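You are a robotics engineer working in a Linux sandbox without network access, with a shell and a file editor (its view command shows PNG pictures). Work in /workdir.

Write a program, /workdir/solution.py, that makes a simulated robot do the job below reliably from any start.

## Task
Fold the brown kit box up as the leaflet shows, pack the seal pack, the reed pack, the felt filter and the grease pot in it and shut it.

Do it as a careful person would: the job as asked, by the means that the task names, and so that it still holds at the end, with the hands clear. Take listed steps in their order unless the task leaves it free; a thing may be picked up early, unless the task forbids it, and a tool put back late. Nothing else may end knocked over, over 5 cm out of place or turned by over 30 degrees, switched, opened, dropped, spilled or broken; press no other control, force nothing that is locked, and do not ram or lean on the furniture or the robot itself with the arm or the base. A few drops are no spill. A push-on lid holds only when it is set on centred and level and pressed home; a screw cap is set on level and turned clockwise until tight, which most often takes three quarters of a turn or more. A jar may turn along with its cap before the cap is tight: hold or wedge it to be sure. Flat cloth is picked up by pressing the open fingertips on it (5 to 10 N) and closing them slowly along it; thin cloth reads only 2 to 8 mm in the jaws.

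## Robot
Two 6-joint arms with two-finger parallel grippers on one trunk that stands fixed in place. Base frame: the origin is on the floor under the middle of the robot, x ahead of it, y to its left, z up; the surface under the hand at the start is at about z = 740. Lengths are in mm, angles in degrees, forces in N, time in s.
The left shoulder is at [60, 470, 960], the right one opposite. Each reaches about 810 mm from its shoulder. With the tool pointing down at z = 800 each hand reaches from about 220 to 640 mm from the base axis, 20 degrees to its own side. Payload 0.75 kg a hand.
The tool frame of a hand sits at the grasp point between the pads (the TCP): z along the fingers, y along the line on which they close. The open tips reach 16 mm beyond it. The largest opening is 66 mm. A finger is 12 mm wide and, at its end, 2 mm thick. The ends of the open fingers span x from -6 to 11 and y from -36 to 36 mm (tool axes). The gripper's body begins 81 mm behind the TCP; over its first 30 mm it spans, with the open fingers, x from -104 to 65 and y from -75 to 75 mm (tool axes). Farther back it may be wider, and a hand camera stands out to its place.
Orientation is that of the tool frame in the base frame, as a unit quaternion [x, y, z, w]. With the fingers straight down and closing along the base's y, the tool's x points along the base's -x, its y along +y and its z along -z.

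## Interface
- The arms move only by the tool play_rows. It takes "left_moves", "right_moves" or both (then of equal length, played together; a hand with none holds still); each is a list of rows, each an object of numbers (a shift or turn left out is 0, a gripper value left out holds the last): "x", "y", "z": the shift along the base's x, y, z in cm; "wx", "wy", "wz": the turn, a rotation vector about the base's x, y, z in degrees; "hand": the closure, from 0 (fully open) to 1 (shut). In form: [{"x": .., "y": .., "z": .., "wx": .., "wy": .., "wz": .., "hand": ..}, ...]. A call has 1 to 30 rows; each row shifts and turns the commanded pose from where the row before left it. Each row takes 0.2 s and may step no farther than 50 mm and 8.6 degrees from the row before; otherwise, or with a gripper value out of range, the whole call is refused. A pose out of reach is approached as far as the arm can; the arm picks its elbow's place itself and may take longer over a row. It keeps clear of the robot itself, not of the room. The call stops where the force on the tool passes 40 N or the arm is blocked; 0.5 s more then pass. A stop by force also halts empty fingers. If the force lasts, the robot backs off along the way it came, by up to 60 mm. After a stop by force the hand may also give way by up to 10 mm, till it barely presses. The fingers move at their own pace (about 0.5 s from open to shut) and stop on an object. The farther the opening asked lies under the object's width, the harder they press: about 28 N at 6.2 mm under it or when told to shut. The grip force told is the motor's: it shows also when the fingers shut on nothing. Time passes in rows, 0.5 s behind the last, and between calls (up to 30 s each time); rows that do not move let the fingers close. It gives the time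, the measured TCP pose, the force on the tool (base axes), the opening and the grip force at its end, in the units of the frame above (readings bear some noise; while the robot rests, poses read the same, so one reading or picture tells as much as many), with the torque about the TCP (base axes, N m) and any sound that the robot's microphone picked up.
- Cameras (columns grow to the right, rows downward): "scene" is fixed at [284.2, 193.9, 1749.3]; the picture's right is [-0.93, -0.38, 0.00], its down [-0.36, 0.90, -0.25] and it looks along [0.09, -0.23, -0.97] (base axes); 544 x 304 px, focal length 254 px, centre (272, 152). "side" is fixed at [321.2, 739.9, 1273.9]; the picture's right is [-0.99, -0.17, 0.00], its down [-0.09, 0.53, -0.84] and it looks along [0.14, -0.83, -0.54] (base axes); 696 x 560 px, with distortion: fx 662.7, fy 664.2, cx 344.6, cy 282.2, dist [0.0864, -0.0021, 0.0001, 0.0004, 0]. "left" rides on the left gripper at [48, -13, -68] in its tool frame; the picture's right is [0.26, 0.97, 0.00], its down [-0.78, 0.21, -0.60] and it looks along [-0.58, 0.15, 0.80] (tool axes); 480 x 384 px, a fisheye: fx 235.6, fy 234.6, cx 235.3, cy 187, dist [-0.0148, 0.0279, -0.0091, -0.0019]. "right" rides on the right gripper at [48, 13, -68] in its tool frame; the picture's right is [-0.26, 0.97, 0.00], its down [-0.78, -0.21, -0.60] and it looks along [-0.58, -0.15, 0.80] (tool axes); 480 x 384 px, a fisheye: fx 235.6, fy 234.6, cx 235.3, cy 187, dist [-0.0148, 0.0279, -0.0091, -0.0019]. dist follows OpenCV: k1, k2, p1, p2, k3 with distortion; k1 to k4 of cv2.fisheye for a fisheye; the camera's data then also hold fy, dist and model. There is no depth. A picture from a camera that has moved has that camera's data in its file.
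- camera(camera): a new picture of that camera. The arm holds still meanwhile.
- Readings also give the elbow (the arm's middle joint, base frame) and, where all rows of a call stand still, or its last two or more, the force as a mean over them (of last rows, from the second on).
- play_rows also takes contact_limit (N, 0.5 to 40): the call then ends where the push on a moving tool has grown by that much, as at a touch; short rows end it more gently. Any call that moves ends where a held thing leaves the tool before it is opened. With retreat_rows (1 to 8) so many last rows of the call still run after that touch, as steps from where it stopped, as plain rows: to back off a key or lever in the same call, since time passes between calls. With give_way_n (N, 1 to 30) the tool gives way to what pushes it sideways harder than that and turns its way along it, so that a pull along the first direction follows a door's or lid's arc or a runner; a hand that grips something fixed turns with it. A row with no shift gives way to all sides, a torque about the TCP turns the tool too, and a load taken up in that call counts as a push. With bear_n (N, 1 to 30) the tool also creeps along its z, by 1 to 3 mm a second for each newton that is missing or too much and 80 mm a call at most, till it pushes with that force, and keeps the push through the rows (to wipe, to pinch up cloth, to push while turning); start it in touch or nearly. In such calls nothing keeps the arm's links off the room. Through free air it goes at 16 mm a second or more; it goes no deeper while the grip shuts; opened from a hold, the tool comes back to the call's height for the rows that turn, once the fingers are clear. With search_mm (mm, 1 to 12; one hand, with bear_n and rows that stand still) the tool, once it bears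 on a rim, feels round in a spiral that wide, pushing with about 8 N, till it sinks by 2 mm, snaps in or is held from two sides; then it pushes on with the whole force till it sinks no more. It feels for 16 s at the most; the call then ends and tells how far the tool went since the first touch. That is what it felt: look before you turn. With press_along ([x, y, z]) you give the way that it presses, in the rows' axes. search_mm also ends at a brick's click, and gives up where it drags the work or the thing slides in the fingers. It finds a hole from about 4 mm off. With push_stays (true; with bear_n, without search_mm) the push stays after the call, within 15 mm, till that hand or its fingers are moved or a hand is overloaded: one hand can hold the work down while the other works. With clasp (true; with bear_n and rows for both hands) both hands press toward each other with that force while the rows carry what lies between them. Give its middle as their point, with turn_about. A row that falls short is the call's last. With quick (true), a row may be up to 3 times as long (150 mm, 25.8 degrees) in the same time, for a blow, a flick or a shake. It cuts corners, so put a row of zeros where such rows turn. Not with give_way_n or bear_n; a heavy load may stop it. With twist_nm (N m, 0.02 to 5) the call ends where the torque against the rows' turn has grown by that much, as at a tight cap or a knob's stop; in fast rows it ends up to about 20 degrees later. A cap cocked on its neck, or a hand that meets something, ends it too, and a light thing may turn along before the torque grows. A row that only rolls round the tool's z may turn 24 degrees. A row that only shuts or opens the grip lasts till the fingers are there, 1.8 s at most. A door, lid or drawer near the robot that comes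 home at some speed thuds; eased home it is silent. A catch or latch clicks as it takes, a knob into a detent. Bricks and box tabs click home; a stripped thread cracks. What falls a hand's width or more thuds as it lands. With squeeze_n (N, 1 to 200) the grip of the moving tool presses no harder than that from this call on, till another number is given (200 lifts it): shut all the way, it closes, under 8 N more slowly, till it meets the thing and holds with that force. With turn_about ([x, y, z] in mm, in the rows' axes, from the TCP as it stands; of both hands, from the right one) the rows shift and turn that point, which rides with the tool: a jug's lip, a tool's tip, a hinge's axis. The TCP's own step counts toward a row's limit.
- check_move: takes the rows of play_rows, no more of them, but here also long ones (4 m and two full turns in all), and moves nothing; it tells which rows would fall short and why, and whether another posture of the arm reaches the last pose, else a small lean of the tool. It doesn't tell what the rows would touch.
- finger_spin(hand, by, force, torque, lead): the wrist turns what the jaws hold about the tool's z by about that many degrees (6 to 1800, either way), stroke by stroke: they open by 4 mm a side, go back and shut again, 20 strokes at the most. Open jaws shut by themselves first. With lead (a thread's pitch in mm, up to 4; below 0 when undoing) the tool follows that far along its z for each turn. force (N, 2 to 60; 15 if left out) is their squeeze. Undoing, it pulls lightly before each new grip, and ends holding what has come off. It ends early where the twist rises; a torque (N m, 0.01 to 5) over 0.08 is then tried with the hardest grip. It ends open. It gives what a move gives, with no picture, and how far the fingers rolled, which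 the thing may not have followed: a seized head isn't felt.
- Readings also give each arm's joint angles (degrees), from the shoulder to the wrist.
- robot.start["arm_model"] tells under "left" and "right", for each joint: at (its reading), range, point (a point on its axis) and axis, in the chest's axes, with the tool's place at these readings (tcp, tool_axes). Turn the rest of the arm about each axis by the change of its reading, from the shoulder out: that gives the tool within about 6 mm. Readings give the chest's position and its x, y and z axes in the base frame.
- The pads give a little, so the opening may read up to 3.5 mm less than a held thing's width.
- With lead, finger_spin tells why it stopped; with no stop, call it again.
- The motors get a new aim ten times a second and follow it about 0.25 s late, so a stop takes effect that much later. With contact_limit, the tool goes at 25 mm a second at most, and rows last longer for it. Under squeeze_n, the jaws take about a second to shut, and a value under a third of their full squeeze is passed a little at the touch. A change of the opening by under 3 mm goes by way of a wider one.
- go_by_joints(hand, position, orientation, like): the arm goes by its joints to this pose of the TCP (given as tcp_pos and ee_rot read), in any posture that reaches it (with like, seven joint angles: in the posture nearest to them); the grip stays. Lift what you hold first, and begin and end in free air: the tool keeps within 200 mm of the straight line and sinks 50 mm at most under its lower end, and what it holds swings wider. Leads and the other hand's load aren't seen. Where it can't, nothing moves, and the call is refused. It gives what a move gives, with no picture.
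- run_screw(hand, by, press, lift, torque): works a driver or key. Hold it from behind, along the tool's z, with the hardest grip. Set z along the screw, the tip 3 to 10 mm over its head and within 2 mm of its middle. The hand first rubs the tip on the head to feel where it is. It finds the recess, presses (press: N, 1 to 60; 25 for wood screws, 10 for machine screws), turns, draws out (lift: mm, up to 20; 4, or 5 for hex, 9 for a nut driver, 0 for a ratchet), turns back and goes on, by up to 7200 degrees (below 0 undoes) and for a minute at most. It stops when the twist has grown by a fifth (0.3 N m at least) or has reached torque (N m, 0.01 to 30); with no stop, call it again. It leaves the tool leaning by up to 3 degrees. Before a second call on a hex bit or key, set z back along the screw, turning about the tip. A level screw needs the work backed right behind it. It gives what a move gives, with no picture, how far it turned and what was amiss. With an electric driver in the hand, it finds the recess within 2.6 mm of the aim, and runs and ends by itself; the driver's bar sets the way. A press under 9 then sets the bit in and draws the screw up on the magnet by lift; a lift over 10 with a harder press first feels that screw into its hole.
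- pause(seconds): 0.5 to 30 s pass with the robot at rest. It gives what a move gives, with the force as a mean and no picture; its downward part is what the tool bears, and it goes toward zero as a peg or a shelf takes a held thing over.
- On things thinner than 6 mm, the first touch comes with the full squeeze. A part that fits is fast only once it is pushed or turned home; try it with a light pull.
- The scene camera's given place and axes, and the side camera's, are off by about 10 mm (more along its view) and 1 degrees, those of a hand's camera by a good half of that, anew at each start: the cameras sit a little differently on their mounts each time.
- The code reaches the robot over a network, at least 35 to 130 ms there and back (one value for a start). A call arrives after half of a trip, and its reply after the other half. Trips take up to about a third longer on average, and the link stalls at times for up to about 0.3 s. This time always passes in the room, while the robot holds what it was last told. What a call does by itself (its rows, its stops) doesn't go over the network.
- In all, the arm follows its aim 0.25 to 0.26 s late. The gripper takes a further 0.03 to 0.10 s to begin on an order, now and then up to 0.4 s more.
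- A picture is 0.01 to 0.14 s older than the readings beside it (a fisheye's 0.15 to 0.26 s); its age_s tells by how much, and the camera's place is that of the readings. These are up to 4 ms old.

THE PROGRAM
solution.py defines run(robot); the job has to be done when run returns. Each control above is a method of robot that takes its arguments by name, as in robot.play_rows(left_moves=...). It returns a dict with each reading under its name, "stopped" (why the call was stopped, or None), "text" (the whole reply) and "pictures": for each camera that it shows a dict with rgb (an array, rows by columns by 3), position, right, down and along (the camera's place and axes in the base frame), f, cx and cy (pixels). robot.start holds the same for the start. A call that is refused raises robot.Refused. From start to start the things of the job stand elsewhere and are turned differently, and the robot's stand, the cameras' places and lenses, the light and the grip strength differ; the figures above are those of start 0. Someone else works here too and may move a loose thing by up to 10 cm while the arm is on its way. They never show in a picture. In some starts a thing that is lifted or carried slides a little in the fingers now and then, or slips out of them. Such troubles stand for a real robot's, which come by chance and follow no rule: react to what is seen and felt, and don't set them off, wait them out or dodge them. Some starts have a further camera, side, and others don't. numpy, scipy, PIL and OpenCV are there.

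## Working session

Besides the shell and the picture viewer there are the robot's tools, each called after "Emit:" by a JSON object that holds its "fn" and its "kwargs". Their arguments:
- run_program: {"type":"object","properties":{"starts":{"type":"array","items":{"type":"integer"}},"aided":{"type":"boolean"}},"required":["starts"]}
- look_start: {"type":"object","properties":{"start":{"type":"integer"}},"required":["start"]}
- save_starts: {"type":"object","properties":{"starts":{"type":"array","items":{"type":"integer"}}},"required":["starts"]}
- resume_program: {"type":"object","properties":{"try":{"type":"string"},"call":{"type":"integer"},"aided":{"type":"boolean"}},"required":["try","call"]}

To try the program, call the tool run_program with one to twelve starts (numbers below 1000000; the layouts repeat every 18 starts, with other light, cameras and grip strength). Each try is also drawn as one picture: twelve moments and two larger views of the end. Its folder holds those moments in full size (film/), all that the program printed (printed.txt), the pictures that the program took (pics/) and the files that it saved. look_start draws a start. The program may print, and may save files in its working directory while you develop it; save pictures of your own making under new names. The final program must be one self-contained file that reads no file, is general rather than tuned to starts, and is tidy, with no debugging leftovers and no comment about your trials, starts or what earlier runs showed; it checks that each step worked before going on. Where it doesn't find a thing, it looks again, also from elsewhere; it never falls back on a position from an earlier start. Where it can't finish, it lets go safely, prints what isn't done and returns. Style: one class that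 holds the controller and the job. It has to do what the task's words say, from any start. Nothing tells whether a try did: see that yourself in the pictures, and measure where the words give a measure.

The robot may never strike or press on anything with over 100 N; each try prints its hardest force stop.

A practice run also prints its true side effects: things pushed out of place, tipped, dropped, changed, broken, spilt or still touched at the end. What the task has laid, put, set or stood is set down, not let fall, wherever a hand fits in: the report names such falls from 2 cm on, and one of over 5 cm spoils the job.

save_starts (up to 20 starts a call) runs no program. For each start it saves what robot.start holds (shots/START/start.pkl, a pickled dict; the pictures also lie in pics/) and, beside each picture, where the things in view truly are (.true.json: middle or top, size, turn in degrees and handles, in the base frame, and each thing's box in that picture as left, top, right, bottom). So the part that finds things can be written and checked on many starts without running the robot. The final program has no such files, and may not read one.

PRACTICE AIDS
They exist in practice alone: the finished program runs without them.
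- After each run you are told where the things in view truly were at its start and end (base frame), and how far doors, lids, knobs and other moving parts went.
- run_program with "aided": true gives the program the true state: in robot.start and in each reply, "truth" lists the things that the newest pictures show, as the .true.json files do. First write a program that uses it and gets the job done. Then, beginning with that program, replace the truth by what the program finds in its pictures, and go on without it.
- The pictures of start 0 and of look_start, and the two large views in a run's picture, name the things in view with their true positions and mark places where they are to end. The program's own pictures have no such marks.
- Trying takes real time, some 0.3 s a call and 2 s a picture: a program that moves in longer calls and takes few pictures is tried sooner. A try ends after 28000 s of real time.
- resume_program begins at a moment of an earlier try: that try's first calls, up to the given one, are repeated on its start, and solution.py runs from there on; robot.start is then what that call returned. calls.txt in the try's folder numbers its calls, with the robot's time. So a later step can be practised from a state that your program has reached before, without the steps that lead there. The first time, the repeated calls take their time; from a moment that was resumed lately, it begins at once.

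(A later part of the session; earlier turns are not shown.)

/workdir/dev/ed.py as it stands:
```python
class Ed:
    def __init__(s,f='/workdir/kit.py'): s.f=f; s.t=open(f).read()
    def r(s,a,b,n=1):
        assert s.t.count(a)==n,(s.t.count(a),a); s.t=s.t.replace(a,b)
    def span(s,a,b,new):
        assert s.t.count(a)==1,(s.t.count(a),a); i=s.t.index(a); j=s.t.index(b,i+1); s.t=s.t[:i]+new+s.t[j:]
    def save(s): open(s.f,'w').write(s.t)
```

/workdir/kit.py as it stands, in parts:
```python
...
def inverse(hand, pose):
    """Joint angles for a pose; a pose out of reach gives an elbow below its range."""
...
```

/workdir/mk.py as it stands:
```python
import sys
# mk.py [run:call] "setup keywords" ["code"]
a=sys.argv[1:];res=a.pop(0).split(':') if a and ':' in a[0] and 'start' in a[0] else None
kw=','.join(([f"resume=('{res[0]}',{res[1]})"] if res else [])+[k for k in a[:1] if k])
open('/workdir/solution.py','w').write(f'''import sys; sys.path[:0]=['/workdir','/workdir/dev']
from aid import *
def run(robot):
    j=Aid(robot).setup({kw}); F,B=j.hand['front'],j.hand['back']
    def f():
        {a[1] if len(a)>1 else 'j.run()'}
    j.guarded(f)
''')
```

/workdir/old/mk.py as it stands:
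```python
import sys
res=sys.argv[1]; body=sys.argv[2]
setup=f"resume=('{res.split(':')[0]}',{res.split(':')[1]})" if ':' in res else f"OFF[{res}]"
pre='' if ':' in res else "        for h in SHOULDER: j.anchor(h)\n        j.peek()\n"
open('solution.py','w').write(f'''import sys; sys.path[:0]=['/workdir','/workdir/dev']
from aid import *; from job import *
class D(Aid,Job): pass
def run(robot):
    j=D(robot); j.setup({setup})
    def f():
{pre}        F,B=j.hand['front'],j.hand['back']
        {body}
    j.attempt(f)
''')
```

View /workdir/tmp/ctx12/f303.png

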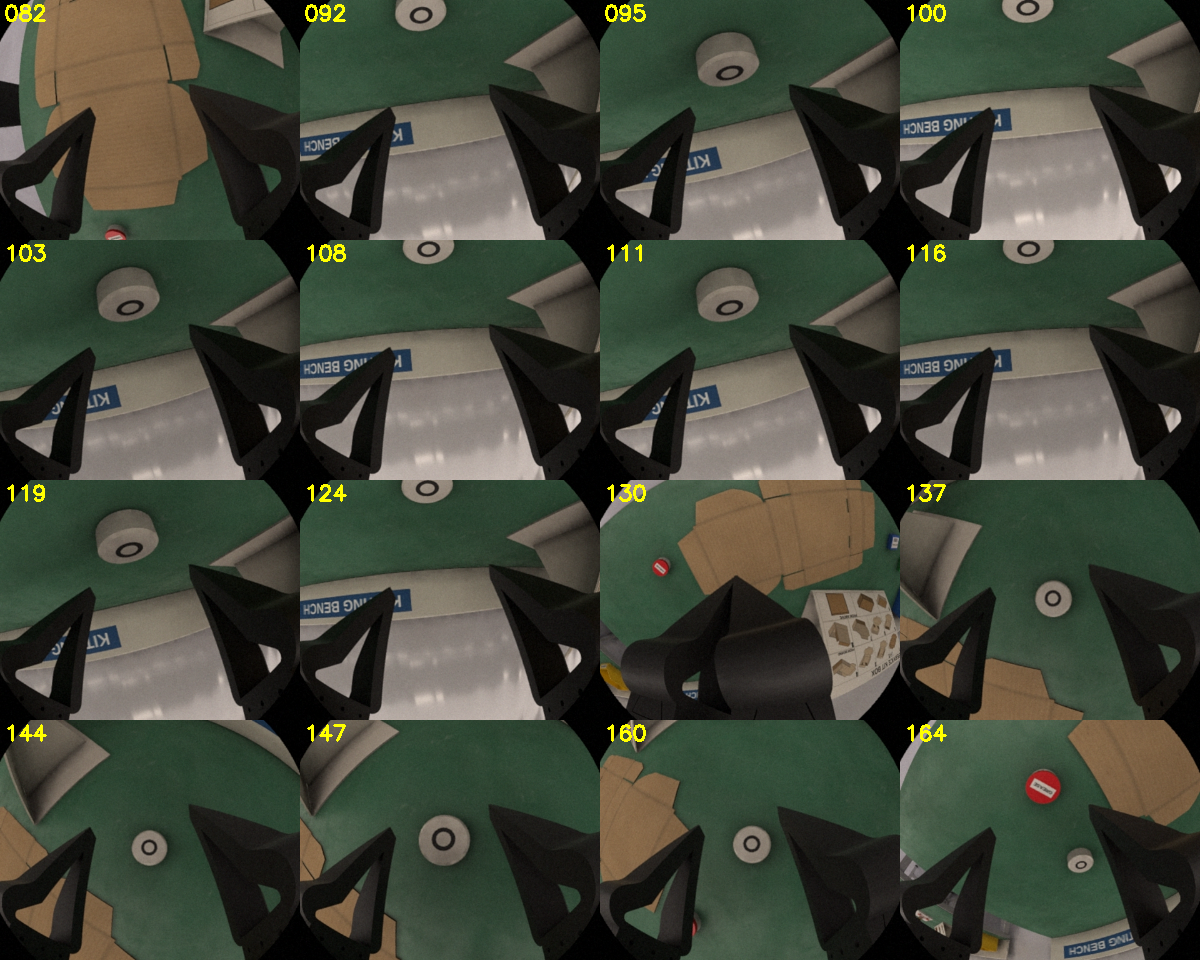

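View /workdir/tmp/ctx12/ends.png

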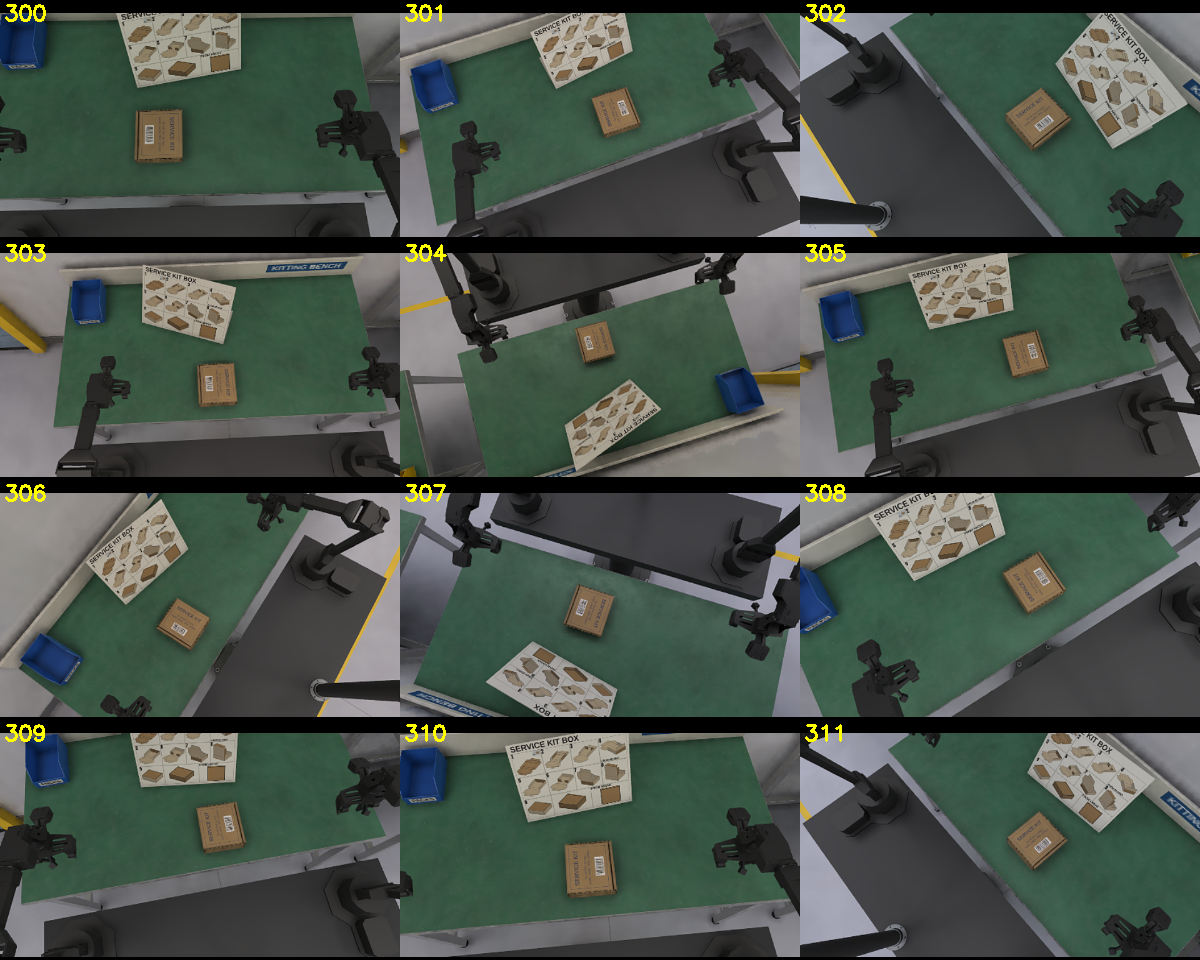

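```bash
cd /workdir && cp solution.py tmp/ctx12/final099.py && sed -n 152,166p kit.py && sed -n 392,409p kit.py && python3 - <<'E'
import sys; sys.path.insert(0,'dev')
from ed import Ed
e=Ed()
e.r('''            if np.linalg.norm(above.tip - now.tip) > 12 or np.abs(inverse(hand, above) - inverse(hand, now)).max() > 25:
''','''            off = np.linalg.norm(above.tip - now.tip)
            if off > (12 if height == 90 else 30) or np.abs(inverse(hand, above) - inverse(hand, now)).max() > 25:
''')
e.r("            elif height == 90:\n","            elif height == 90 or off > 12:\n")
e.save()
E
python3 mk.py "last=2"
```

```text
def clearance(pose, points):
    """How far the nearest of these points stays from the fingers, the rail and the cameras of a hand."""
    x, y, z = ((points - pose.tip) @ pose.axes + TIP).T
    back, side = TIP[2] - z, np.abs(y) - pose.gap / 2
    parts = ([np.abs(x - 2) - np.minimum(6 + 0.37 * back, 28), -side, side - np.minimum(2 + 0.41 * back, 23), -back],
             [np.abs(x) - 28, np.abs(y) - 75, z + 72], [x - 65, -x, np.abs(y) - 24, z + 65], [-104 - x, x, np.abs(y) - 24, z + 90])
    return min(np.max(part, axis=0).min() for part in parts)


# ---------------------------------------------------------------- the box
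# Box frame: the origin is on the bench under the middle of the base, u runs across the box away from the robot,
# v towards the lid. A panel is given as it lies in the flat blank; its angle is 0 flat and 90 in the shut box.
CARD, TAB = 3.0, 2.5
Panel = namedtuple("Panel", "parent hinge out outline")

def spot(view, thing):
    """The places where a picture shows this thing, each with a figure for how well it shows there."""
    evidence, found = thing_evidence(view, thing), []
    plan = sample(evidence == 1, project(view, BENCH_GRID + thing.height * UP)) > 0.5
    _, _, sizes, middles = cv2.connectedComponentsWithStats(plan.astype(np.uint8))
    for column, row in middles[(sizes[:, 4] > 60) & (sizes[:, 4] < 1800)].astype(int):
        fits = [climb(lambda place: evidence[thing_cover(view, thing, place)].sum(), [*BENCH_GRID[row, column, :2], yaw],
                      [8, 8, 0 if is_round(thing) else 16], 5) for yaw in ([0] if is_round(thing) else [0, 45, 90, 135])]
        place, match = max(fits, key=lambda fit: fit[1])
        inside = thing_cover(view, thing, place)
        distance = cv2.distanceTransform((~inside).astype(np.uint8), cv2.DIST_L2, 3)
        around = evidence[(distance > 1.5) & (distance < 2.5 + np.sqrt(inside.sum()) / 8)]
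        if match > max(80, 0.6 * inside.sum()) and np.mean(around == 1) < 0.15 and np.mean(around == -1) > 0.35:
            found.append((match * (match / inside.sum() * np.mean(around == -1)) ** 4, place))
    return found


# ---------------------------------------------------------------- the job
```

Emit:
{"fn": "run_program", "kwargs": {"starts": [303,321,317], "aided": true}}

```text
start 303: the program ran to its end; ended at 332 s after 200 calls; force stops 0; side effects: none; picture: runs/100_start303/film.png
truly, at the start (base frame, mm): brown kit box middle [470.0, 69.0, 741.0], turned -178.0 degrees; seal pack middle [543.0, 387.0, 750.0], turned -98.0 degrees; brown kit box inside top [470.0, 68.0, 743.0], turned -178.0 degrees; reed pack middle [656.0, 502.0, 749.0], turned -177.0 degrees; felt filter middle [705.0, -195.0, 750.0], turned 151.0 degrees; grease pot middle [441.0, -320.0, 750.0], turned -157.0 degrees; brown kit box right front ear middle [348.0, 173.0, 741.0], turned to -0.0 degrees (shut 90.0, open 0.0); brown kit box wall top middle [465.0, 208.0, 741.0], turned to -0.0 degrees (shut 90.0, open 0.0); brown kit box front wall middle [466.0, 178.0, 741.0], turned to -0.0 degrees (shut 90.0, open 0.0); brown kit box inner wall middle [464.0, 237.0, 741.0], turned to -0.0 degrees (shut 90.0, open 0.0); brown kit box right side middle [351.0, 66.0, 741.0], turned to 0.0 degrees (shut 90.0, open 0.0); brown kit box right back ear middle [355.0, -42.0, 741.0], turned to 0.0 degrees (shut 90.0, open 0.0); brown kit box left front ear middle [584.0, 181.0, 741.0], turned to -0.0 degrees (shut 90.0, open 0.0); brown kit box right lid wing middle [369.0, -148.0, 741.0], turned to 0.0 degrees (shut 90.0, open 0.0); brown kit box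 left side middle [588.0, 73.0, 741.0], turned to 0.0 degrees (shut 90.0, open 0.0); brown kit box back wall middle [473.0, -39.0, 741.0], turned to -0.0 degrees (shut 90.0, open 0.0)
truly, at the end (base frame, mm): brown kit box middle [470.0, 69.0, 741.0], turned -178.0 degrees; seal pack middle [543.0, 387.0, 750.0], turned -98.0 degrees; brown kit box inside top [470.0, 68.0, 743.0], turned -178.0 degrees; reed pack middle [656.0, 502.0, 749.0], turned -177.0 degrees; felt filter middle [575.0, -344.0, 750.0], turned -179.0 degrees; grease pot middle [497.0, -416.0, 750.0], turned -157.0 degrees; brown kit box inner wall middle [464.0, 237.0, 741.0], turned to -0.0 degrees (shut 90.0, open 0.0); brown kit box lid flap middle [479.0, -240.0, 741.0], turned to 0.0 degrees (shut 90.0, open 0.0); brown kit box wall top middle [465.0, 208.0, 741.0], turned to -0.0 degrees (shut 90.0, open 0.0); brown kit box right front ear middle [348.0, 173.0, 741.0], turned to -0.0 degrees (shut 90.0, open 0.0); brown kit box front wall middle [466.0, 178.0, 741.0], turned to -0.0 degrees (shut 90.0, open 0.0); brown kit box right lid wing middle [369.0, -148.0, 741.0], turned to 0.0 degrees (shut 90.0, open 0.0); brown kit box lid middle [476.0, -142.0, 741.0], turned to 0.0 degrees (shut 90.0, open 0.0); brown kit box left front ear middle [584.0, 181.0, 741.0], turned to -0.0 degrees (shut 90.0, open 0.0)
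truly, parts that move: brown kit box right front ear turns from 90 (shut) to 0 (open) degrees: -0 at the start, -0 to -0 on the way, -0 at the end; brown kit box wall top turns from 90 (shut) to 0 (open) degrees: -0 at the start, -0 to -0 on the way, -0 at the end; brown kit box front wall turns from 90 (shut) to 0 (open) degrees: -0 at the start, -0 to -0 on the way, -0 at the end; brown kit box inner wall turns from 90 (shut) to 0 (open) degrees: -0 at the start, -0 to -0 on the way, -0 at the end; brown kit box right side turns from 90 (shut) to 0 (open) degrees: 0 at the start, 0 to 0 on the way, 0 at the end; brown kit box right back ear turns from 90 (shut) to 0 (open) degrees: 0 at the start, 0 to 0 on the way, 0 at the end; brown kit box left front ear turns from 90 (shut) to 0 (open) degrees: -0 at the start, -0 to -0 on the way, -0 at the end; brown kit box right lid wing turns from 90 (shut) to 0 (open) degrees: 0 at the start, 0 to 0 on the way, 0 at the end

start 321: the program ran to its end; ended at 254 s after 149 calls; force stops 0; side effects: none; picture: runs/100_start321/film.png
truly, at the start (base frame, mm): brown kit box middle [470.0, 69.0, 741.0], turned -178.0 degrees; seal pack middle [543.0, 387.0, 750.0], turned -98.0 degrees; brown kit box inside top [470.0, 68.0, 743.0], turned -178.0 degrees; reed pack middle [656.0, 502.0, 749.0], turned -177.0 degrees; felt filter middle [705.0, -195.0, 750.0], turned 151.0 degrees; grease pot middle [441.0, -320.0, 750.0], turned -157.0 degrees; brown kit box right front ear middle [348.0, 173.0, 741.0], turned to -0.0 degrees (shut 90.0, open 0.0); brown kit box right lid wing middle [369.0, -148.0, 741.0], turned to 0.0 degrees (shut 90.0, open 0.0); brown kit box right back ear middle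 [355.0, -42.0, 741.0], turned to 0.0 degrees (shut 90.0, open 0.0); brown kit box right side middle [351.0, 66.0, 741.0], turned to 0.0 degrees (shut 90.0, open 0.0); brown kit box front wall middle [466.0, 178.0, 741.0], turned to -0.0 degrees (shut 90.0, open 0.0); brown kit box lid middle [476.0, -142.0, 741.0], turned to 0.0 degrees (shut 90.0, open 0.0); brown kit box wall top middle [465.0, 208.0, 741.0], turned to -0.0 degrees (shut 90.0, open 0.0); brown kit box back wall middle [473.0, -39.0, 741.0], turned to -0.0 degrees (shut 90.0, open 0.0); brown kit box inner wall middle [464.0, 237.0, 741.0], turned to -0.0 degrees (shut 90.0, open 0.0); brown kit box lid flap middle [479.0, -240.0, 741.0], turned to 0.0 degrees (shut 90.0, open 0.0)
truly, at the end (base frame, mm): brown kit box middle [470.0, 69.0, 741.0], turned -178.0 degrees; seal pack middle [543.0, 387.0, 750.0], turned -98.0 degrees; brown kit box inside top [470.0, 68.0, 743.0], turned -178.0 degrees; reed pack middle [656.0, 502.0, 749.0], turned -177.0 degrees; felt filter middle [573.0, -345.0, 750.0], turned 151.0 degrees; grease pot middle [498.0, -417.0, 750.0], turned -157.0 degrees; brown kit box inner wall middle [464.0, 237.0, 741.0], turned to -0.0 degrees (shut 90.0, open 0.0); brown kit box lid flap middle [479.0, -240.0, 741.0], turned to 0.0 degrees (shut 90.0, open 0.0); brown kit box wall top middle [465.0, 208.0, 741.0], turned to -0.0 degrees (shut 90.0, open 0.0); brown kit box right front ear middle [348.0, 173.0, 741.0], turned to -0.0 degrees (shut 90.0, open 0.0); brown kit box front wall middle [466.0, 178.0, 741.0], turned to -0.0 degrees (shut 90.0, open 0.0); brown kit box right lid wing middle [369.0, -148.0, 741.0], turned to 0.0 degrees (shut 90.0, open 0.0); brown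 kit box lid middle [476.0, -142.0, 741.0], turned to 0.0 degrees (shut 90.0, open 0.0); brown kit box left front ear middle [584.0, 181.0, 741.0], turned to -0.0 degrees (shut 90.0, open 0.0)
truly, parts that move: brown kit box right front ear turns from 90 (shut) to 0 (open) degrees: -0 at the start, -0 to -0 on the way, -0 at the end; brown kit box right lid wing turns from 90 (shut) to 0 (open) degrees: 0 at the start, 0 to 0 on the way, 0 at the end; brown kit box right back ear turns from 90 (shut) to 0 (open) degrees: 0 at the start, 0 to 0 on the way, 0 at the end; brown kit box right side turns from 90 (shut) to 0 (open) degrees: 0 at the start, 0 to 0 on the way, 0 at the end; brown kit box front wall turns from 90 (shut) to 0 (open) degrees: -0 at the start, -0 to -0 on the way, -0 at the end; brown kit box lid turns from 90 (shut) to 0 (open) degrees: 0 at the start, 0 to 0 on the way, 0 at the end; brown kit box wall top turns from 90 (shut) to 0 (open) degrees: -0 at the start, -0 to -0 on the way, -0 at the end; brown kit box back wall turns from 90 (shut) to 0 (open) degrees: -0 at the start, -0 to -0 on the way, -0 at the end

start 317: the program ran to its end; ended at 194 s after 110 calls; force stops 0; side effects: none; picture: runs/100_start317/film.png
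truly, at the start (base frame, mm): brown kit box middle [434.0, -36.0, 741.0], turned -4.0 degrees; seal pack middle [582.0, 464.0, 750.0], turned 66.0 degrees; brown kit box inside top [434.0, -34.0, 743.0], turned -4.0 degrees; reed pack middle [444.0, 372.0, 749.0], turned -78.0 degrees; felt filter middle [494.0, -325.0, 750.0], turned -32.0 degrees; grease pot middle [707.0, -245.0, 750.0], turned -163.0 degrees; brown kit box lid flap middle [457.0, 273.0, 741.0], turned to 0.0 degrees (shut 90.0, open 0.0); brown kit box lid middle [450.0, 175.0, 741.0], turned to 0.0 degrees (shut 90.0, open 0.0); brown kit box left lid wing middle [343.0, 186.0, 741.0], turned to 0.0 degrees (shut 90.0, open 0.0); brown kit box right lid wing middle [557.0, 170.0, 741.0], turned to 0.0 degrees (shut 90.0, open 0.0); brown kit box left front ear middle [308.0, -134.0, 741.0], turned to -0.0 degrees (shut 90.0, open 0.0); brown kit box left side middle [316.0, -27.0, 741.0], turned to 0.0 degrees (shut 90.0, open 0.0); brown kit box back wall middle [442.0, 72.0, 741.0], turned to -0.0 degrees (shut 90.0, open 0.0); brown kit box left back ear middle [324.0, 81.0, 741.0], turned to 0.0 degrees (shut 90.0, open 0.0); brown kit box front wall middle [425.0, -144.0, 741.0], turned to -0.0 degrees (shut 90.0, open 0.0); brown kit box wall top middle [423.0, -174.0, 741.0], turned to -0.0 degrees (shut 90.0, open 0.0)
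truly, at the end (base frame, mm): brown kit box middle [434.0, -36.0, 741.0], turned -4.0 degrees; seal pack middle [582.0, 464.0, 750.0], turned 66.0 degrees; brown kit box inside top [434.0, -34.0, 743.0], turned -4.0 degrees; reed pack middle [476.0, 462.0, 749.0], turned -78.0 degrees; felt filter middle [494.0, -325.0, 750.0], turned -32.0 degrees; grease pot middle [589.0, -360.0, 750.0], turned 167.0 degrees; brown kit box lid flap middle [457.0, 273.0, 741.0], turned to 0.0 degrees (shut 90.0, open 0.0); brown kit box inner wall middle [421.0, -203.0, 741.0], turned to -0.0 degrees (shut 90.0, open 0.0); brown kit box left lid wing middle [343.0, 186.0, 741.0], turned to 0.0 degrees (shut 90.0, open 0.0); brown kit box wall top middle [423.0, -174.0, 741.0], turned to -0.0 degrees (shut 90.0, open 0.0); brown kit box lid middle [450.0, 175.0, 741.0], turned to 0.0 degrees (shut 90.0, open 0.0); brown kit box front wall middle [425.0, -144.0, 741.0], turned to -0.0 degrees (shut 90.0, open 0.0); brown kit box left front ear middle [308.0, -134.0, 741.0], turned to -0.0 degrees (shut 90.0, open 0.0); brown kit box right front ear middle [543.0, -152.0, 741.0], turned to -0.0 degrees (shut 90.0, open 0.0); brown kit box right lid wing middle [557.0, 170.0, 741.0], turned to 0.0 degrees (shut 90.0, open 0.0)
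truly, parts that move: brown kit box lid flap turns from 90 (shut) to 0 (open) degrees: 0 at the start, 0 to 0 on the way, 0 at the end; brown kit box lid turns from 90 (shut) to 0 (open) degrees: 0 at the start, 0 to 0 on the way, 0 at the end; brown kit box left lid wing turns from 90 (shut) to 0 (open) degrees: 0 at the start, 0 to 0 on the way, 0 at the end; brown kit box right lid wing turns from 90 (shut) to 0 (open) degrees: 0 at the start, 0 to 0 on the way, 0 at the end; brown kit box left front ear turns from 90 (shut) to 0 (open) degrees: -0 at the start, -0 to -0 on the way, -0 at the end; brown kit box left side turns from 90 (shut) to 0 (open) degrees: 0 at the start, 0 to 0 on the way, 0 at the end; brown kit box back wall turns from 90 (shut) to 0 (open) degrees: -0 at the start, -0 to -0 on the way, -0 at the end; brown kit box left back ear turns from 90 (shut) to 0 (open) degrees: 0 at the start, 0 to 0 on the way, 0 at the end
```

```bash
cd /workdir && ./Q 100; for s in 303 321 317; do echo == $s; ./T 100 $s 69 400 'thing|pick|travel:632|cal' | cut -c1-100 | head -40; done
```

```text
303: make_room:1280 pick:1206 # 104;make room on the bench: the felt filter does not keep its place;make_room:1280 pick:1206 # 147;make room on the bench: the felt filter does not keep its place;DONE;
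317: DONE;
321: make_room:1280 pick:1206 # 103;make room on the bench: the felt filter does not keep its place;DONE;
== 303
@ cal [476.4 76.6 2.5] [6.4 7.6 0.5]
 thing 70 seal pack [546.5 395 82 ] [3.5 8 0 ] [10 0]
 thing 70 reed pack [654 512 3] [-2 10 0] [9 0]
 thing 70 felt filter [716 -185 0] [11 10 29] [10 0]
 thing 70 grease pot [452.5 -314 0 ] [11.5 6 -23 ] [10 0]
 thing 74 felt filter [715.5 -186 0 ] [10.5 9 29 ] [10 0]
#75 pick:1200 B [233 270 44] e [0.7 -1.5 1.4] f [-9 3 5] g66.0
 thing 77 felt filter [718 -185 0] [13 10 29] [10 0]
 thing 81 felt filter [714.5 -184.5 0 ] [9.5 10.5 29 ] [10 0]
 thing 85 felt filter [715.5 -185.5 0 ] [10.5 9.5 29 ] [10 0]
#86 pick:1200 B [232 269 44] e [0.3 -1.3 1.4] f [-16 7 4] g66.0
 thing 88 felt filter [718.5 -186 0 ] [13.5 9 29 ] [10 0]
 thing 92 felt filter [714.5 -185 0 ] [9.5 10 29 ] [10 0]
 thing 96 felt filter [715.5 -186 0 ] [10.5 9 29 ] [10 0]
#97 pick:1200 B [231 269 44] e [-0.7 -2.1 1.5] f [-15 7 5] g66.0
 thing 99 felt filter [719 -185 0] [14 10 29] [10 0]
 thing 104 felt filter [714.5 -185 0 ] [9.5 10 29 ] [10 0]
@ at make_room:1280 pick:1206 # 104
 thing 116 felt filter [715.5 -185 0 ] [10.5 10 29 ] [10 0]
#117 pick:1200 B [232 271 44] e [0.2 0.1 1.5] f [-15 7 4] g65.8
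 thing 119 felt filter [719 -184.5 0 ] [14 10.5 29 ] [10 0]
 thing 124 felt filter [715.5 -184 0 ] [10.5 11 29 ] [10 0]
 thing 129 felt filter [715.5 -186 0 ] [10.5 9 29 ] [10 0]
#130 pick:1200 B [231 271 41] e [-0.8 -0.4 -1.6] f [-15 7 5] g65.8
 thing 132 felt filter [719 -185.5 0 ] [14 9.5 29 ] [10 0]
 thing 136 felt filter [715.5 -183.5 0 ] [10.5 11.5 29 ] [10 0]
 thing 140 felt filter [717 -185.5 0 ] [12 9.5 29 ] [10 0]
 thing 143 felt filter [714.5 -184 0 ] [9.5 11 29 ] [10 0]
 thing 147 felt filter [716 -186 0] [11 9 29] [10 0]
@ at make_room:1280 pick:1206 # 147
 thing 158 felt filter [715.5 -186 0 ] [10.5 9 29 ] [10 0]
#159 pick:1200 B [233 271 47] e [1.9 -0.8 3.9] f [-8 4 4] g65.8
 thing 161 felt filter [719.5 -185.5 0 ] [14.5 9.5 29 ] [10 0]
 thing 166 felt filter [714 -183.5 0 ] [9 11.5 29 ] [10 0]
#167 pick:1200 B [231 269 46] e [1.2 0.8 2.9] f [-11 3 5] g65.8
 thing 169 felt filter [715 -184 0] [10 11 29] [10 0]
#170 pick:1207 B [231 269 12] e [0.6 0.4 1.1] f [-16 6 6] g65.8
#171 pick:1209 B [232 267 13] e [1.7 -1.7 2 ] f [-15 5 5] g42.2
 thing 181 felt filter [587 -336.5 0 ] [12 7.5 -1 ] [10 0]
 thing 184 grease pot [452.5 -315 0 ] [11.5 5 -23 ] [10 0]
== 321
@ cal [476.1 77.2 2.6] [6.1 8.2 0.6]
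 thing 70 seal pack [546 397 82] [3 10 0] [10 0]
 thing 70 reed pack [654 512 4] [-2 10 1] [9 0]
 thing 70 felt filter [718.5 -184.5 0 ] [13.5 10.5 29 ] [10 0]
 thing 70 grease pot [452.5 -313.5 0 ] [11.5 6.5 -23 ] [10 0]
 thing 74 felt filter [714.5 -183.5 0 ] [9.5 11.5 29 ] [10 0]
 thing 78 felt filter [715.5 -186 0 ] [10.5 9 29 ] [10 0]
#79 pick:1200 B [232 271 44] e [-0.1 -1 1.3] f [-14 6 5] g66.0
 thing 81 felt filter [718 -184 0] [13 11 29] [10 0]
 thing 85 felt filter [714.5 -183.5 0 ] [9.5 11.5 29 ] [10 0]
 thing 89 felt filter [715 -185 0] [10 10 29] [10 0]
#90 pick:1200 B [230 270 44] e [-0.8 -1.6 1.1] f [-15 7 5] g66.0
 thing 92 felt filter [717.5 -184 0 ] [12.5 11 29 ] [10 0]
 thing 96 felt filter [714 -183.5 0 ] [9 11.5 29 ] [10 0]
 thing 100 felt filter [715 -185 0] [10 10 29] [10 0]
#101 pick:1200 B [231 270 43] e [-0.7 -1.2 0.4] f [-14 6 4] g66.0
 thing 103 felt filter [718.5 -184 0 ] [13.5 11 29 ] [10 0]
@ at make_room:1280 pick:1206 # 103
 thing 114 felt filter [713.5 -185 0 ] [8.5 10 29 ] [10 0]
#115 pick:1200 B [231 270 47] e [2 -0.7 4.3] f [4 -0 2] g65.6
 thing 117 felt filter [717 -181 0] [12 14 29] [10 0]
#118 pick:1207 B [233 266 12] e [0.8 -0.1 1.2] f [-17 4 6] g65.6
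#119 pick:1209 B [233 265 13] e [1.1 -1.7 2.3] f [-13 3 5] g42.2
 thing 129 felt filter [582 -338.5 0 ] [9 6.5 29 ] [10 0]
 thing 133 grease pot [452.5 -314 0 ] [11.5 6 -23 ] [10 0]
#134 pick:1200 B [-40 391 41] e [1.5 0.6 0.8] f [3 -1 4] g66.0
 thing 136 grease pot [452 -314 0] [11 6 -23] [10 0]
#137 pick:1207 B [-42 391 4] e [-0.3 0.8 -0.6] f [2 0 4] g66.0
#138 pick:1209 B [-42 391 4] e [-0.3 0.8 -0.6] f [-3 3 5] g35.0
 thing 147 grease pot [511 -410 0] [13 7 -23] [10 0]
== 317
@ cal [433.8 -38.6 -4.8] [-0.2 -2.6 -0.8]
 thing 70 seal pack [584 461 65] [2 -3 -1] [10 0]
 thing 70 reed pack [447 369.5 -77 ] [3 -2.5 1 ] [9 0]
 thing 70 felt filter [491.5 -328 0 ] [-2.5 -3 32 ] [10 0]
 thing 70 grease pot [706 -251 0] [-1 -6 -17] [10 0]
 thing 74 reed pack [448 369 -78] [4 -3 0] [9 0]
#75 pick:1200 B [-21 408 41] e [-1.3 0.3 0.9] f [2 -1 4] g66.0
 thing 77 reed pack [447 370 -78] [3 -2 0] [9 0]
#78 pick:1207 B [-22 408 6] e [-0.9 -0.6 0.8] f [1 -1 4] g66.0
#79 pick:1209 B [-22 408 5] e [-0.9 -0.6 -0.2] f [-2 0 4] g32.3
 thing 88 reed pack [480 459 -78] [4 -3 0] [9 0]
 thing 94 grease pot [704 -252 0] [-3 -7 -17] [10 0]
#95 pick:1200 F [290 -187 40] e [-0.1 2.8 0.3] f [5 3 3] g66.0
 thing 97 grease pot [703.5 -250 0 ] [-3.5 -5 -17 ] [10 0]
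#98 pick:1207 F [289 -187 4] e [-0.1 0.7 -0.7] f [-16 -8 3] g66.0
#99 pick:1209 F [292 -188 6] e [2 0.2 0.9] f [-4 -2 3] g36.3
 thing 108 grease pot [587 -365 0] [-2 -5 13] [10 0]
```

```bash
cd /workdir && cp tmp/ctx12/final099.py solution.py && diff tmp/ctx12/final099.py kit.py; grep -n "def " kit.py
```

```text
1194c1194,1195
<             if np.linalg.norm(above.tip - now.tip) > 12 or np.abs(inverse(hand, above) - inverse(hand, now)).max() > 25:
---
>             off = np.linalg.norm(above.tip - now.tip)
>             if off > (12 if height == 90 else 30) or np.abs(inverse(hand, above) - inverse(hand, now)).max() > 25:
1197c1198
<             elif height == 90:
---
>             elif height == 90 or off > 12:
39:def sin(degrees):
43:def cos(degrees):
47:def unit(vector):
51:def about_z(degrees):
56:def about_y(degrees):
61:def turned(vector):
65:def turn_between(start, end):
69:def leaning(u, v):
74:def bench_pose(point, fingers, camera, gap):
81:def home_pose(hand):
85:def forward(hand, q):
95:def inverse(hand, pose):
108:def within_reach(hand, pose, reach=592.0):
118:def pose_at(hand, q, gap=0.0):
123:def spare(q):
128:def with_wrist_set(hand, tip, q):
134:def moments(hand, q, push):
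148:def raised(pose, height, **changes):
152:def clearance(pose, points):
168:def blank():
169:    def strip(half, near, far, far_half=None):
199:def width(name):
205:def crease_angle(name, angles):
211:def folded(name, angles):
221:def on_panel(name, angles, out, along=0.0, off=0.0):
228:def rim(outline):
242:def box_shape(angles):
253:def is_round(thing):
257:def thing_points(thing, place, floor=0.0):
271:def colours(rgb):
289:def project(view, points):
303:def cover(view, polygons):
311:def sample(image, pixels):
315:def box_cover(view, points):
320:def box_edges(view, points, radius):
344:def edge_misses(view, points, edges):
349:def climb(score, start, steps, rounds):
362:def softened(misses, scale):
367:def filled(view, mask):
377:def thing_evidence(view, thing):
388:def thing_cover(view, thing, place, floor=0.0):
392:def spot(view, thing):
437:    def __init__(self, robot):
454:    def steps(self):
465:    def run(self):
472:    def attempt(self, what, step):
483:    def recover(self):
491:    def let_go(self):
499:    def joints(self, hand):
503:    def measured(self, hand):
506:    def aimed(self, hand):
510:    def adopt(self, hand):
516:    def resting_command(self, hand):
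521:    def command(self, hand, aim, gap, push):
529:    def leeway(self, hand, pose):
532:    def rows(self, commands):
547:    def play(self, tracks, **options):
573:    def move(self, paths, step=20.0, turn=6.0, **options):
588:    def go(self, hand, *poses, **options):
591:    def swing(self, goals):
606:    def anchor(self, hand):
613:    def wait(self, seconds):
617:    def rise(self, hand, height=90):
630:    def travel(self, hand, goal, height=90):
637:    def home(self):
644:    def hand(self):
648:    def frame(self, place=None):
652:    def local(self, point):
656:    def station(self, x, y, turn):
659:    def pose(self, point, fingers, camera, gap=0.0, finger=None, push=(0, 0, 0), place=None):
667:    def box_points(self, place=None, angles=None):
672:    def view(self, camera):
676:    def seen(self, camera, picture, joints):
681:    def placed(self, view):
690:    def box_match(self, views, place, angles=None):
695:    def box_shows(self, views):
699:    def find_blank(self, views):
706:    def calibrate(self):
720:    def survey(self):
732:    def fit_errors(self, views):
734:        def apply(x):
746:    def fit_edges(self, views, apply, start, usual, radii):
748:        def misses(x):
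761:    def look_at_box(self):
776:    def track(self, views):
777:        def apply(x):
780:        def match(x):
796:    def check_unmoved(self):
804:    def check_fold(self, slack):
811:    def hold(self, hand, u, v, fingers, camera, newtons=26, towards=np.zeros(3)):
818:    def steady(self, newtons=18):
825:    def handles(self):
832:    def bring_box(self, station, tolerance=(8, 12, 3)):
834:        def progress(handle):
855:    def at_edge(self, name, along, fingers, camera, angle=0.0, strut=0.0, lift=0.0, below=0.0, beyond=0.0):
866:    def lag(self, hand):
869:    def engage(self, hand, at):
874:        def outside(**options):
886:    def prise(self, hand, name, at, upto, strut):
902:    def fold_up(self, hand, name, at, upto, press, dwell, prised=30, strut=18):
917:    def fold_side(self):
919:        def edge(side, end):
924:        def room(way):
938:    def fold_ear(self, end, side):
942:        def at(angle, gap, push=0.0, upright=88):
962:    def behind(self, name, angles, reach, under=0.0, off=0.0, push=1.5, lean=50.0, gap=0.0):
969:    def fold_front(self):
988:    def clicked(self):
991:    def bend_inner_wall(self):
999:    def raise_front(self):
1004:        def at(wall, under, bent=0.0, off=0.0, gap=0.0):
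1014:    def roll_front(self):
1016:        def at(v, z, lean, gap, inward, down):
1028:    def hook_tabs(self):
1030:        def at(z, gap, lift=0.0):
1043:    def fold_wing(self, side):
1053:    def fold_flap(self):
1062:    def fold_back(self):
1074:    def lift_lid(self):
1076:        def at(angle, gap):
1088:    def behind_lid(self, wall, lid=0.0, reach=153.0, off=2.0, **options):
1091:    def push_lid_up(self, start):
1097:    def shut(self):
1099:        def at(lid, push=5.0):
1103:        def tuck(lid, flap, off=0.0, push=0.0):
1125:    def note(self, name, views):
1133:    def look_for(self, name, hand):
1137:    def search(self, name, near):
1146:    def hand_for(self, y):
1153:    def obstacles(self, but):
1157:    def in_box(self, name):
1161:    def grasp_for(self, name, hand):
1184:    def pick(self, name):
1216:    def check_held(self):
1221:    def set_down(self, pose):
1228:    def release(self, hand, thing):
1233:    def put_back(self):
1243:    def work_zone(self):
1250:    def set_aside(self, name, hand, grasp):
1271:    def make_room(self):
1282:    def pack(self, name):
1305:    def slid(self, hand, thing):
1310:        def match(shift):
1316:    def check_packing(self):
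1329:def run(robot):
```

```bash
cd /workdir && sed -n 1,166p tmp/ctx12/final099.py
```

```text
"""Fold the kit box, pack four things in it and shut it.

The hand cameras and the joint readings are first calibrated on the flat blank. Each fold is then made by one hand
while the other holds the box, is overbent and held against the card's spring-back, and is checked by fitting a model
of the box to new pictures. Lengths are in mm, angles in degrees and forces in N.
"""
import re
from collections import Counter, namedtuple
from functools import lru_cache, partial
from itertools import product
from types import SimpleNamespace

import cv2
import numpy as np
from scipy.ndimage import map_coordinates
from scipy.optimize import least_squares
from scipy.spatial.transform import Rotation

# ---------------------------------------------------------------- the arms
BENCH = 740.0
U, V, UP = np.eye(3)
HANDS = {"left": 1, "right": -1}
SHOULDER = {hand: np.array([60.0, 470.0 * s, 960.0]) for hand, s in HANDS.items()}
UPPER_ARM, FOREARM, HAND = np.array([60.0, 0.0, 300.0]), 300.0, 199.8
TIP = np.array([2.0, 0.0, 16.0])                    # middle of the fingertips, tool frame
OPEN = 66.0
FLARE = 22.0  # slope of a finger's back
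JOINT_MIN = np.array([-175, -104, 15, -175, -105, -175])
JOINT_MAX = np.array([175, 70, 178, 175, 126, 175])
GIVE = np.array([0.29, 0.158, 0.175, 0.95, 0.33, 0.27])  # degrees per N m
SAG = np.array([0, 0.2, 0.13, 0.4, 0.2, 0])  # the same under the arm's own weight
DRAG = np.array([0.1, 0.38, 0.5, 0.17, 0.2, 0.2])  # degrees by which friction holds a joint back
DRAG_PER_LOAD = np.array([0, 0.11, 0, 0, 0, 0])
STAND = np.array([(210.0, y, z) for y in range(-600, 601, 15) for z in (790, 815, 840)])  # front of the arms' base plate

Pose = namedtuple("Pose", "tip axes gap push", defaults=[np.zeros(3)])


def sin(degrees):
    return np.sin(np.radians(degrees))


def cos(degrees):
    return np.cos(np.radians(degrees))


def unit(vector):
    return np.asarray(vector, float) / np.linalg.norm(vector)


def about_z(degrees):
    c, s = cos(degrees), sin(degrees)
    return np.array([[c, -s, 0], [s, c, 0], [0, 0, 1]])


def about_y(degrees):
    c, s = cos(degrees), sin(degrees)
    return np.array([[c, 0, s], [0, 1, 0], [-s, 0, c]])


def turned(vector):
    return Rotation.from_rotvec(vector, degrees=True).as_matrix()


def turn_between(start, end):
    return Rotation.from_matrix(end @ start.T).as_rotvec(degrees=True)


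def leaning(u, v):
    """Direction of fingers that point down, and by these angles along the first and the second axis."""
    return np.array([np.tan(np.radians(u)), np.tan(np.radians(v)), -1.0])


def bench_pose(point, fingers, camera, gap):
    """The tips are at `point` over the bench, the fingers point along `fingers`, the camera stands out towards `camera`."""
    z = unit(fingers)
    y = unit(np.cross(z, camera))
    return Pose(point + BENCH * UP, np.array([np.cross(y, z), y, z]).T, gap)


def home_pose(hand):
    return bench_pose([340, 470 * HANDS[hand], 220], leaning(0, 0), -U, OPEN)


def forward(hand, q):
    """TCP, tool axes, elbow and wrist at the joint angles q."""
    upper = about_z(q[0]) @ about_y(q[1])
    fore = upper @ about_y(q[2])
    elbow = SHOULDER[hand] + upper @ UPPER_ARM
    wrist = elbow + FOREARM * fore[:, 2]
    axes = fore @ about_z(q[3]) @ about_y(q[4]) @ about_z(q[5])
    return wrist + HAND * axes[:, 2], axes, elbow, wrist


def inverse(hand, pose):
    """Joint angles for a pose; a pose out of reach gives an elbow below its range."""
    wrist = pose.tip - pose.axes @ (TIP + HAND * UP) - SHOULDER[hand]
    upper, bend = np.linalg.norm(UPPER_ARM), np.arctan2(UPPER_ARM[0], UPPER_ARM[2])
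    elbow = np.arccos(np.clip((wrist @ wrist - upper**2 - FOREARM**2) / (2 * upper * FOREARM), -1, 1))
    lean = np.arctan2(np.hypot(*wrist[:2]), wrist[2])
    lean -= np.arctan2(FOREARM * np.sin(elbow), upper + FOREARM * np.cos(elbow))
    q = np.degrees([np.arctan2(wrist[1], wrist[0]), lean - bend, elbow + bend])
    m = (about_z(q[0]) @ about_y(q[1] + q[2])).T @ pose.axes
    rest = [np.arctan2(m[1, 2], m[0, 2]), np.arccos(np.clip(m[2, 2], -1, 1)), np.arctan2(m[2, 1], -m[2, 0])]
    return np.r_[q, np.degrees(rest)]


def within_reach(hand, pose, reach=592.0):
    """The pose, leaning about its tips towards the shoulder as far as it has to."""
    for _ in range(45):
        shaft = -pose.axes @ (TIP + HAND * UP)
        if np.linalg.norm(pose.tip + shaft - SHOULDER[hand]) < reach and inverse(hand, pose)[1] < 65:
            break
        pose = pose._replace(axes=turned(unit(np.cross(shaft, SHOULDER[hand] - pose.tip))) @ pose.axes)
    return pose


def pose_at(hand, q, gap=0.0):
    tcp, axes = forward(hand, q)[:2]
    return Pose(tcp + axes @ TIP, axes, gap)


def spare(q):
    """Degrees that the joints have to spare; a nearly straight wrist counts as a limit."""
    return min(np.min(q - JOINT_MIN) - 4, np.min(JOINT_MAX - q) - 4, q[4] - 18)


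def with_wrist_set(hand, tip, q):
    """Joint angles that bring the tips to a point while the wrist's joints stay as in q."""
    limits = np.minimum(JOINT_MIN + 5, q - 0.01)[:3], np.maximum(JOINT_MAX - 5, q + 0.01)[:3]
    return np.r_[least_squares(lambda arm: pose_at(hand, np.r_[arm, q[3:]]).tip - tip, q[:3], bounds=limits).x, q[3:]]


def moments(hand, q, push):
    """Moments about the joints (N m): of the arm's own weight, and of a force at the fingertips."""
    tcp, tool, elbow, wrist = forward(hand, q)
    shoulder, fore = SHOULDER[hand], about_z(q[0]) @ about_y(q[1] + q[2])
    axes = np.array([UP, fore[:, 1], fore[:, 1], fore[:, 2], (fore @ about_z(q[3]))[:, 1], tool[:, 2]])
    joints = np.array([shoulder, shoulder, elbow, wrist, wrist, wrist])
    weight = np.zeros(6)
    for mass, centre, n in ((0.79, shoulder + 0.68 * (elbow - shoulder), 2), (0.74, elbow + 0.62 * (wrist - elbow), 4),
                            (0.12, wrist + 45 * tool[:, 2], 5), (0.62, wrist + tool @ [-12, 0, 115], 6)):
        lever = centre - joints[:n]
        weight[:n] += mass * 9.81e-3 * (lever[:, 0] * axes[:n, 1] - lever[:, 1] * axes[:n, 0])
    return weight, np.cross(axes, tcp + tool @ TIP - joints) @ push / 1000


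def raised(pose, height, **changes):
    return pose._replace(tip=pose.tip + height * UP, **changes)


def clearance(pose, points):
    """How far the nearest of these points stays from the fingers, the rail and the cameras of a hand."""
    x, y, z = ((points - pose.tip) @ pose.axes + TIP).T
    back, side = TIP[2] - z, np.abs(y) - pose.gap / 2
    parts = ([np.abs(x - 2) - np.minimum(6 + 0.37 * back, 28), -side, side - np.minimum(2 + 0.41 * back, 23), -back],
             [np.abs(x) - 28, np.abs(y) - 75, z + 72], [x - 65, -x, np.abs(y) - 24, z + 65], [-104 - x, x, np.abs(y) - 24, z + 90])
    return min(np.max(part, axis=0).min() for part in parts)


# ---------------------------------------------------------------- the box
# Box frame: the origin is on the bench under the middle of the base, u runs across the box away from the robot,
# v towards the lid. A panel is given as it lies in the flat blank; its angle is 0 flat and 90 in the shut box.
CARD, TAB = 3.0, 2.5
Panel = namedtuple("Panel", "parent hinge out outline")
```

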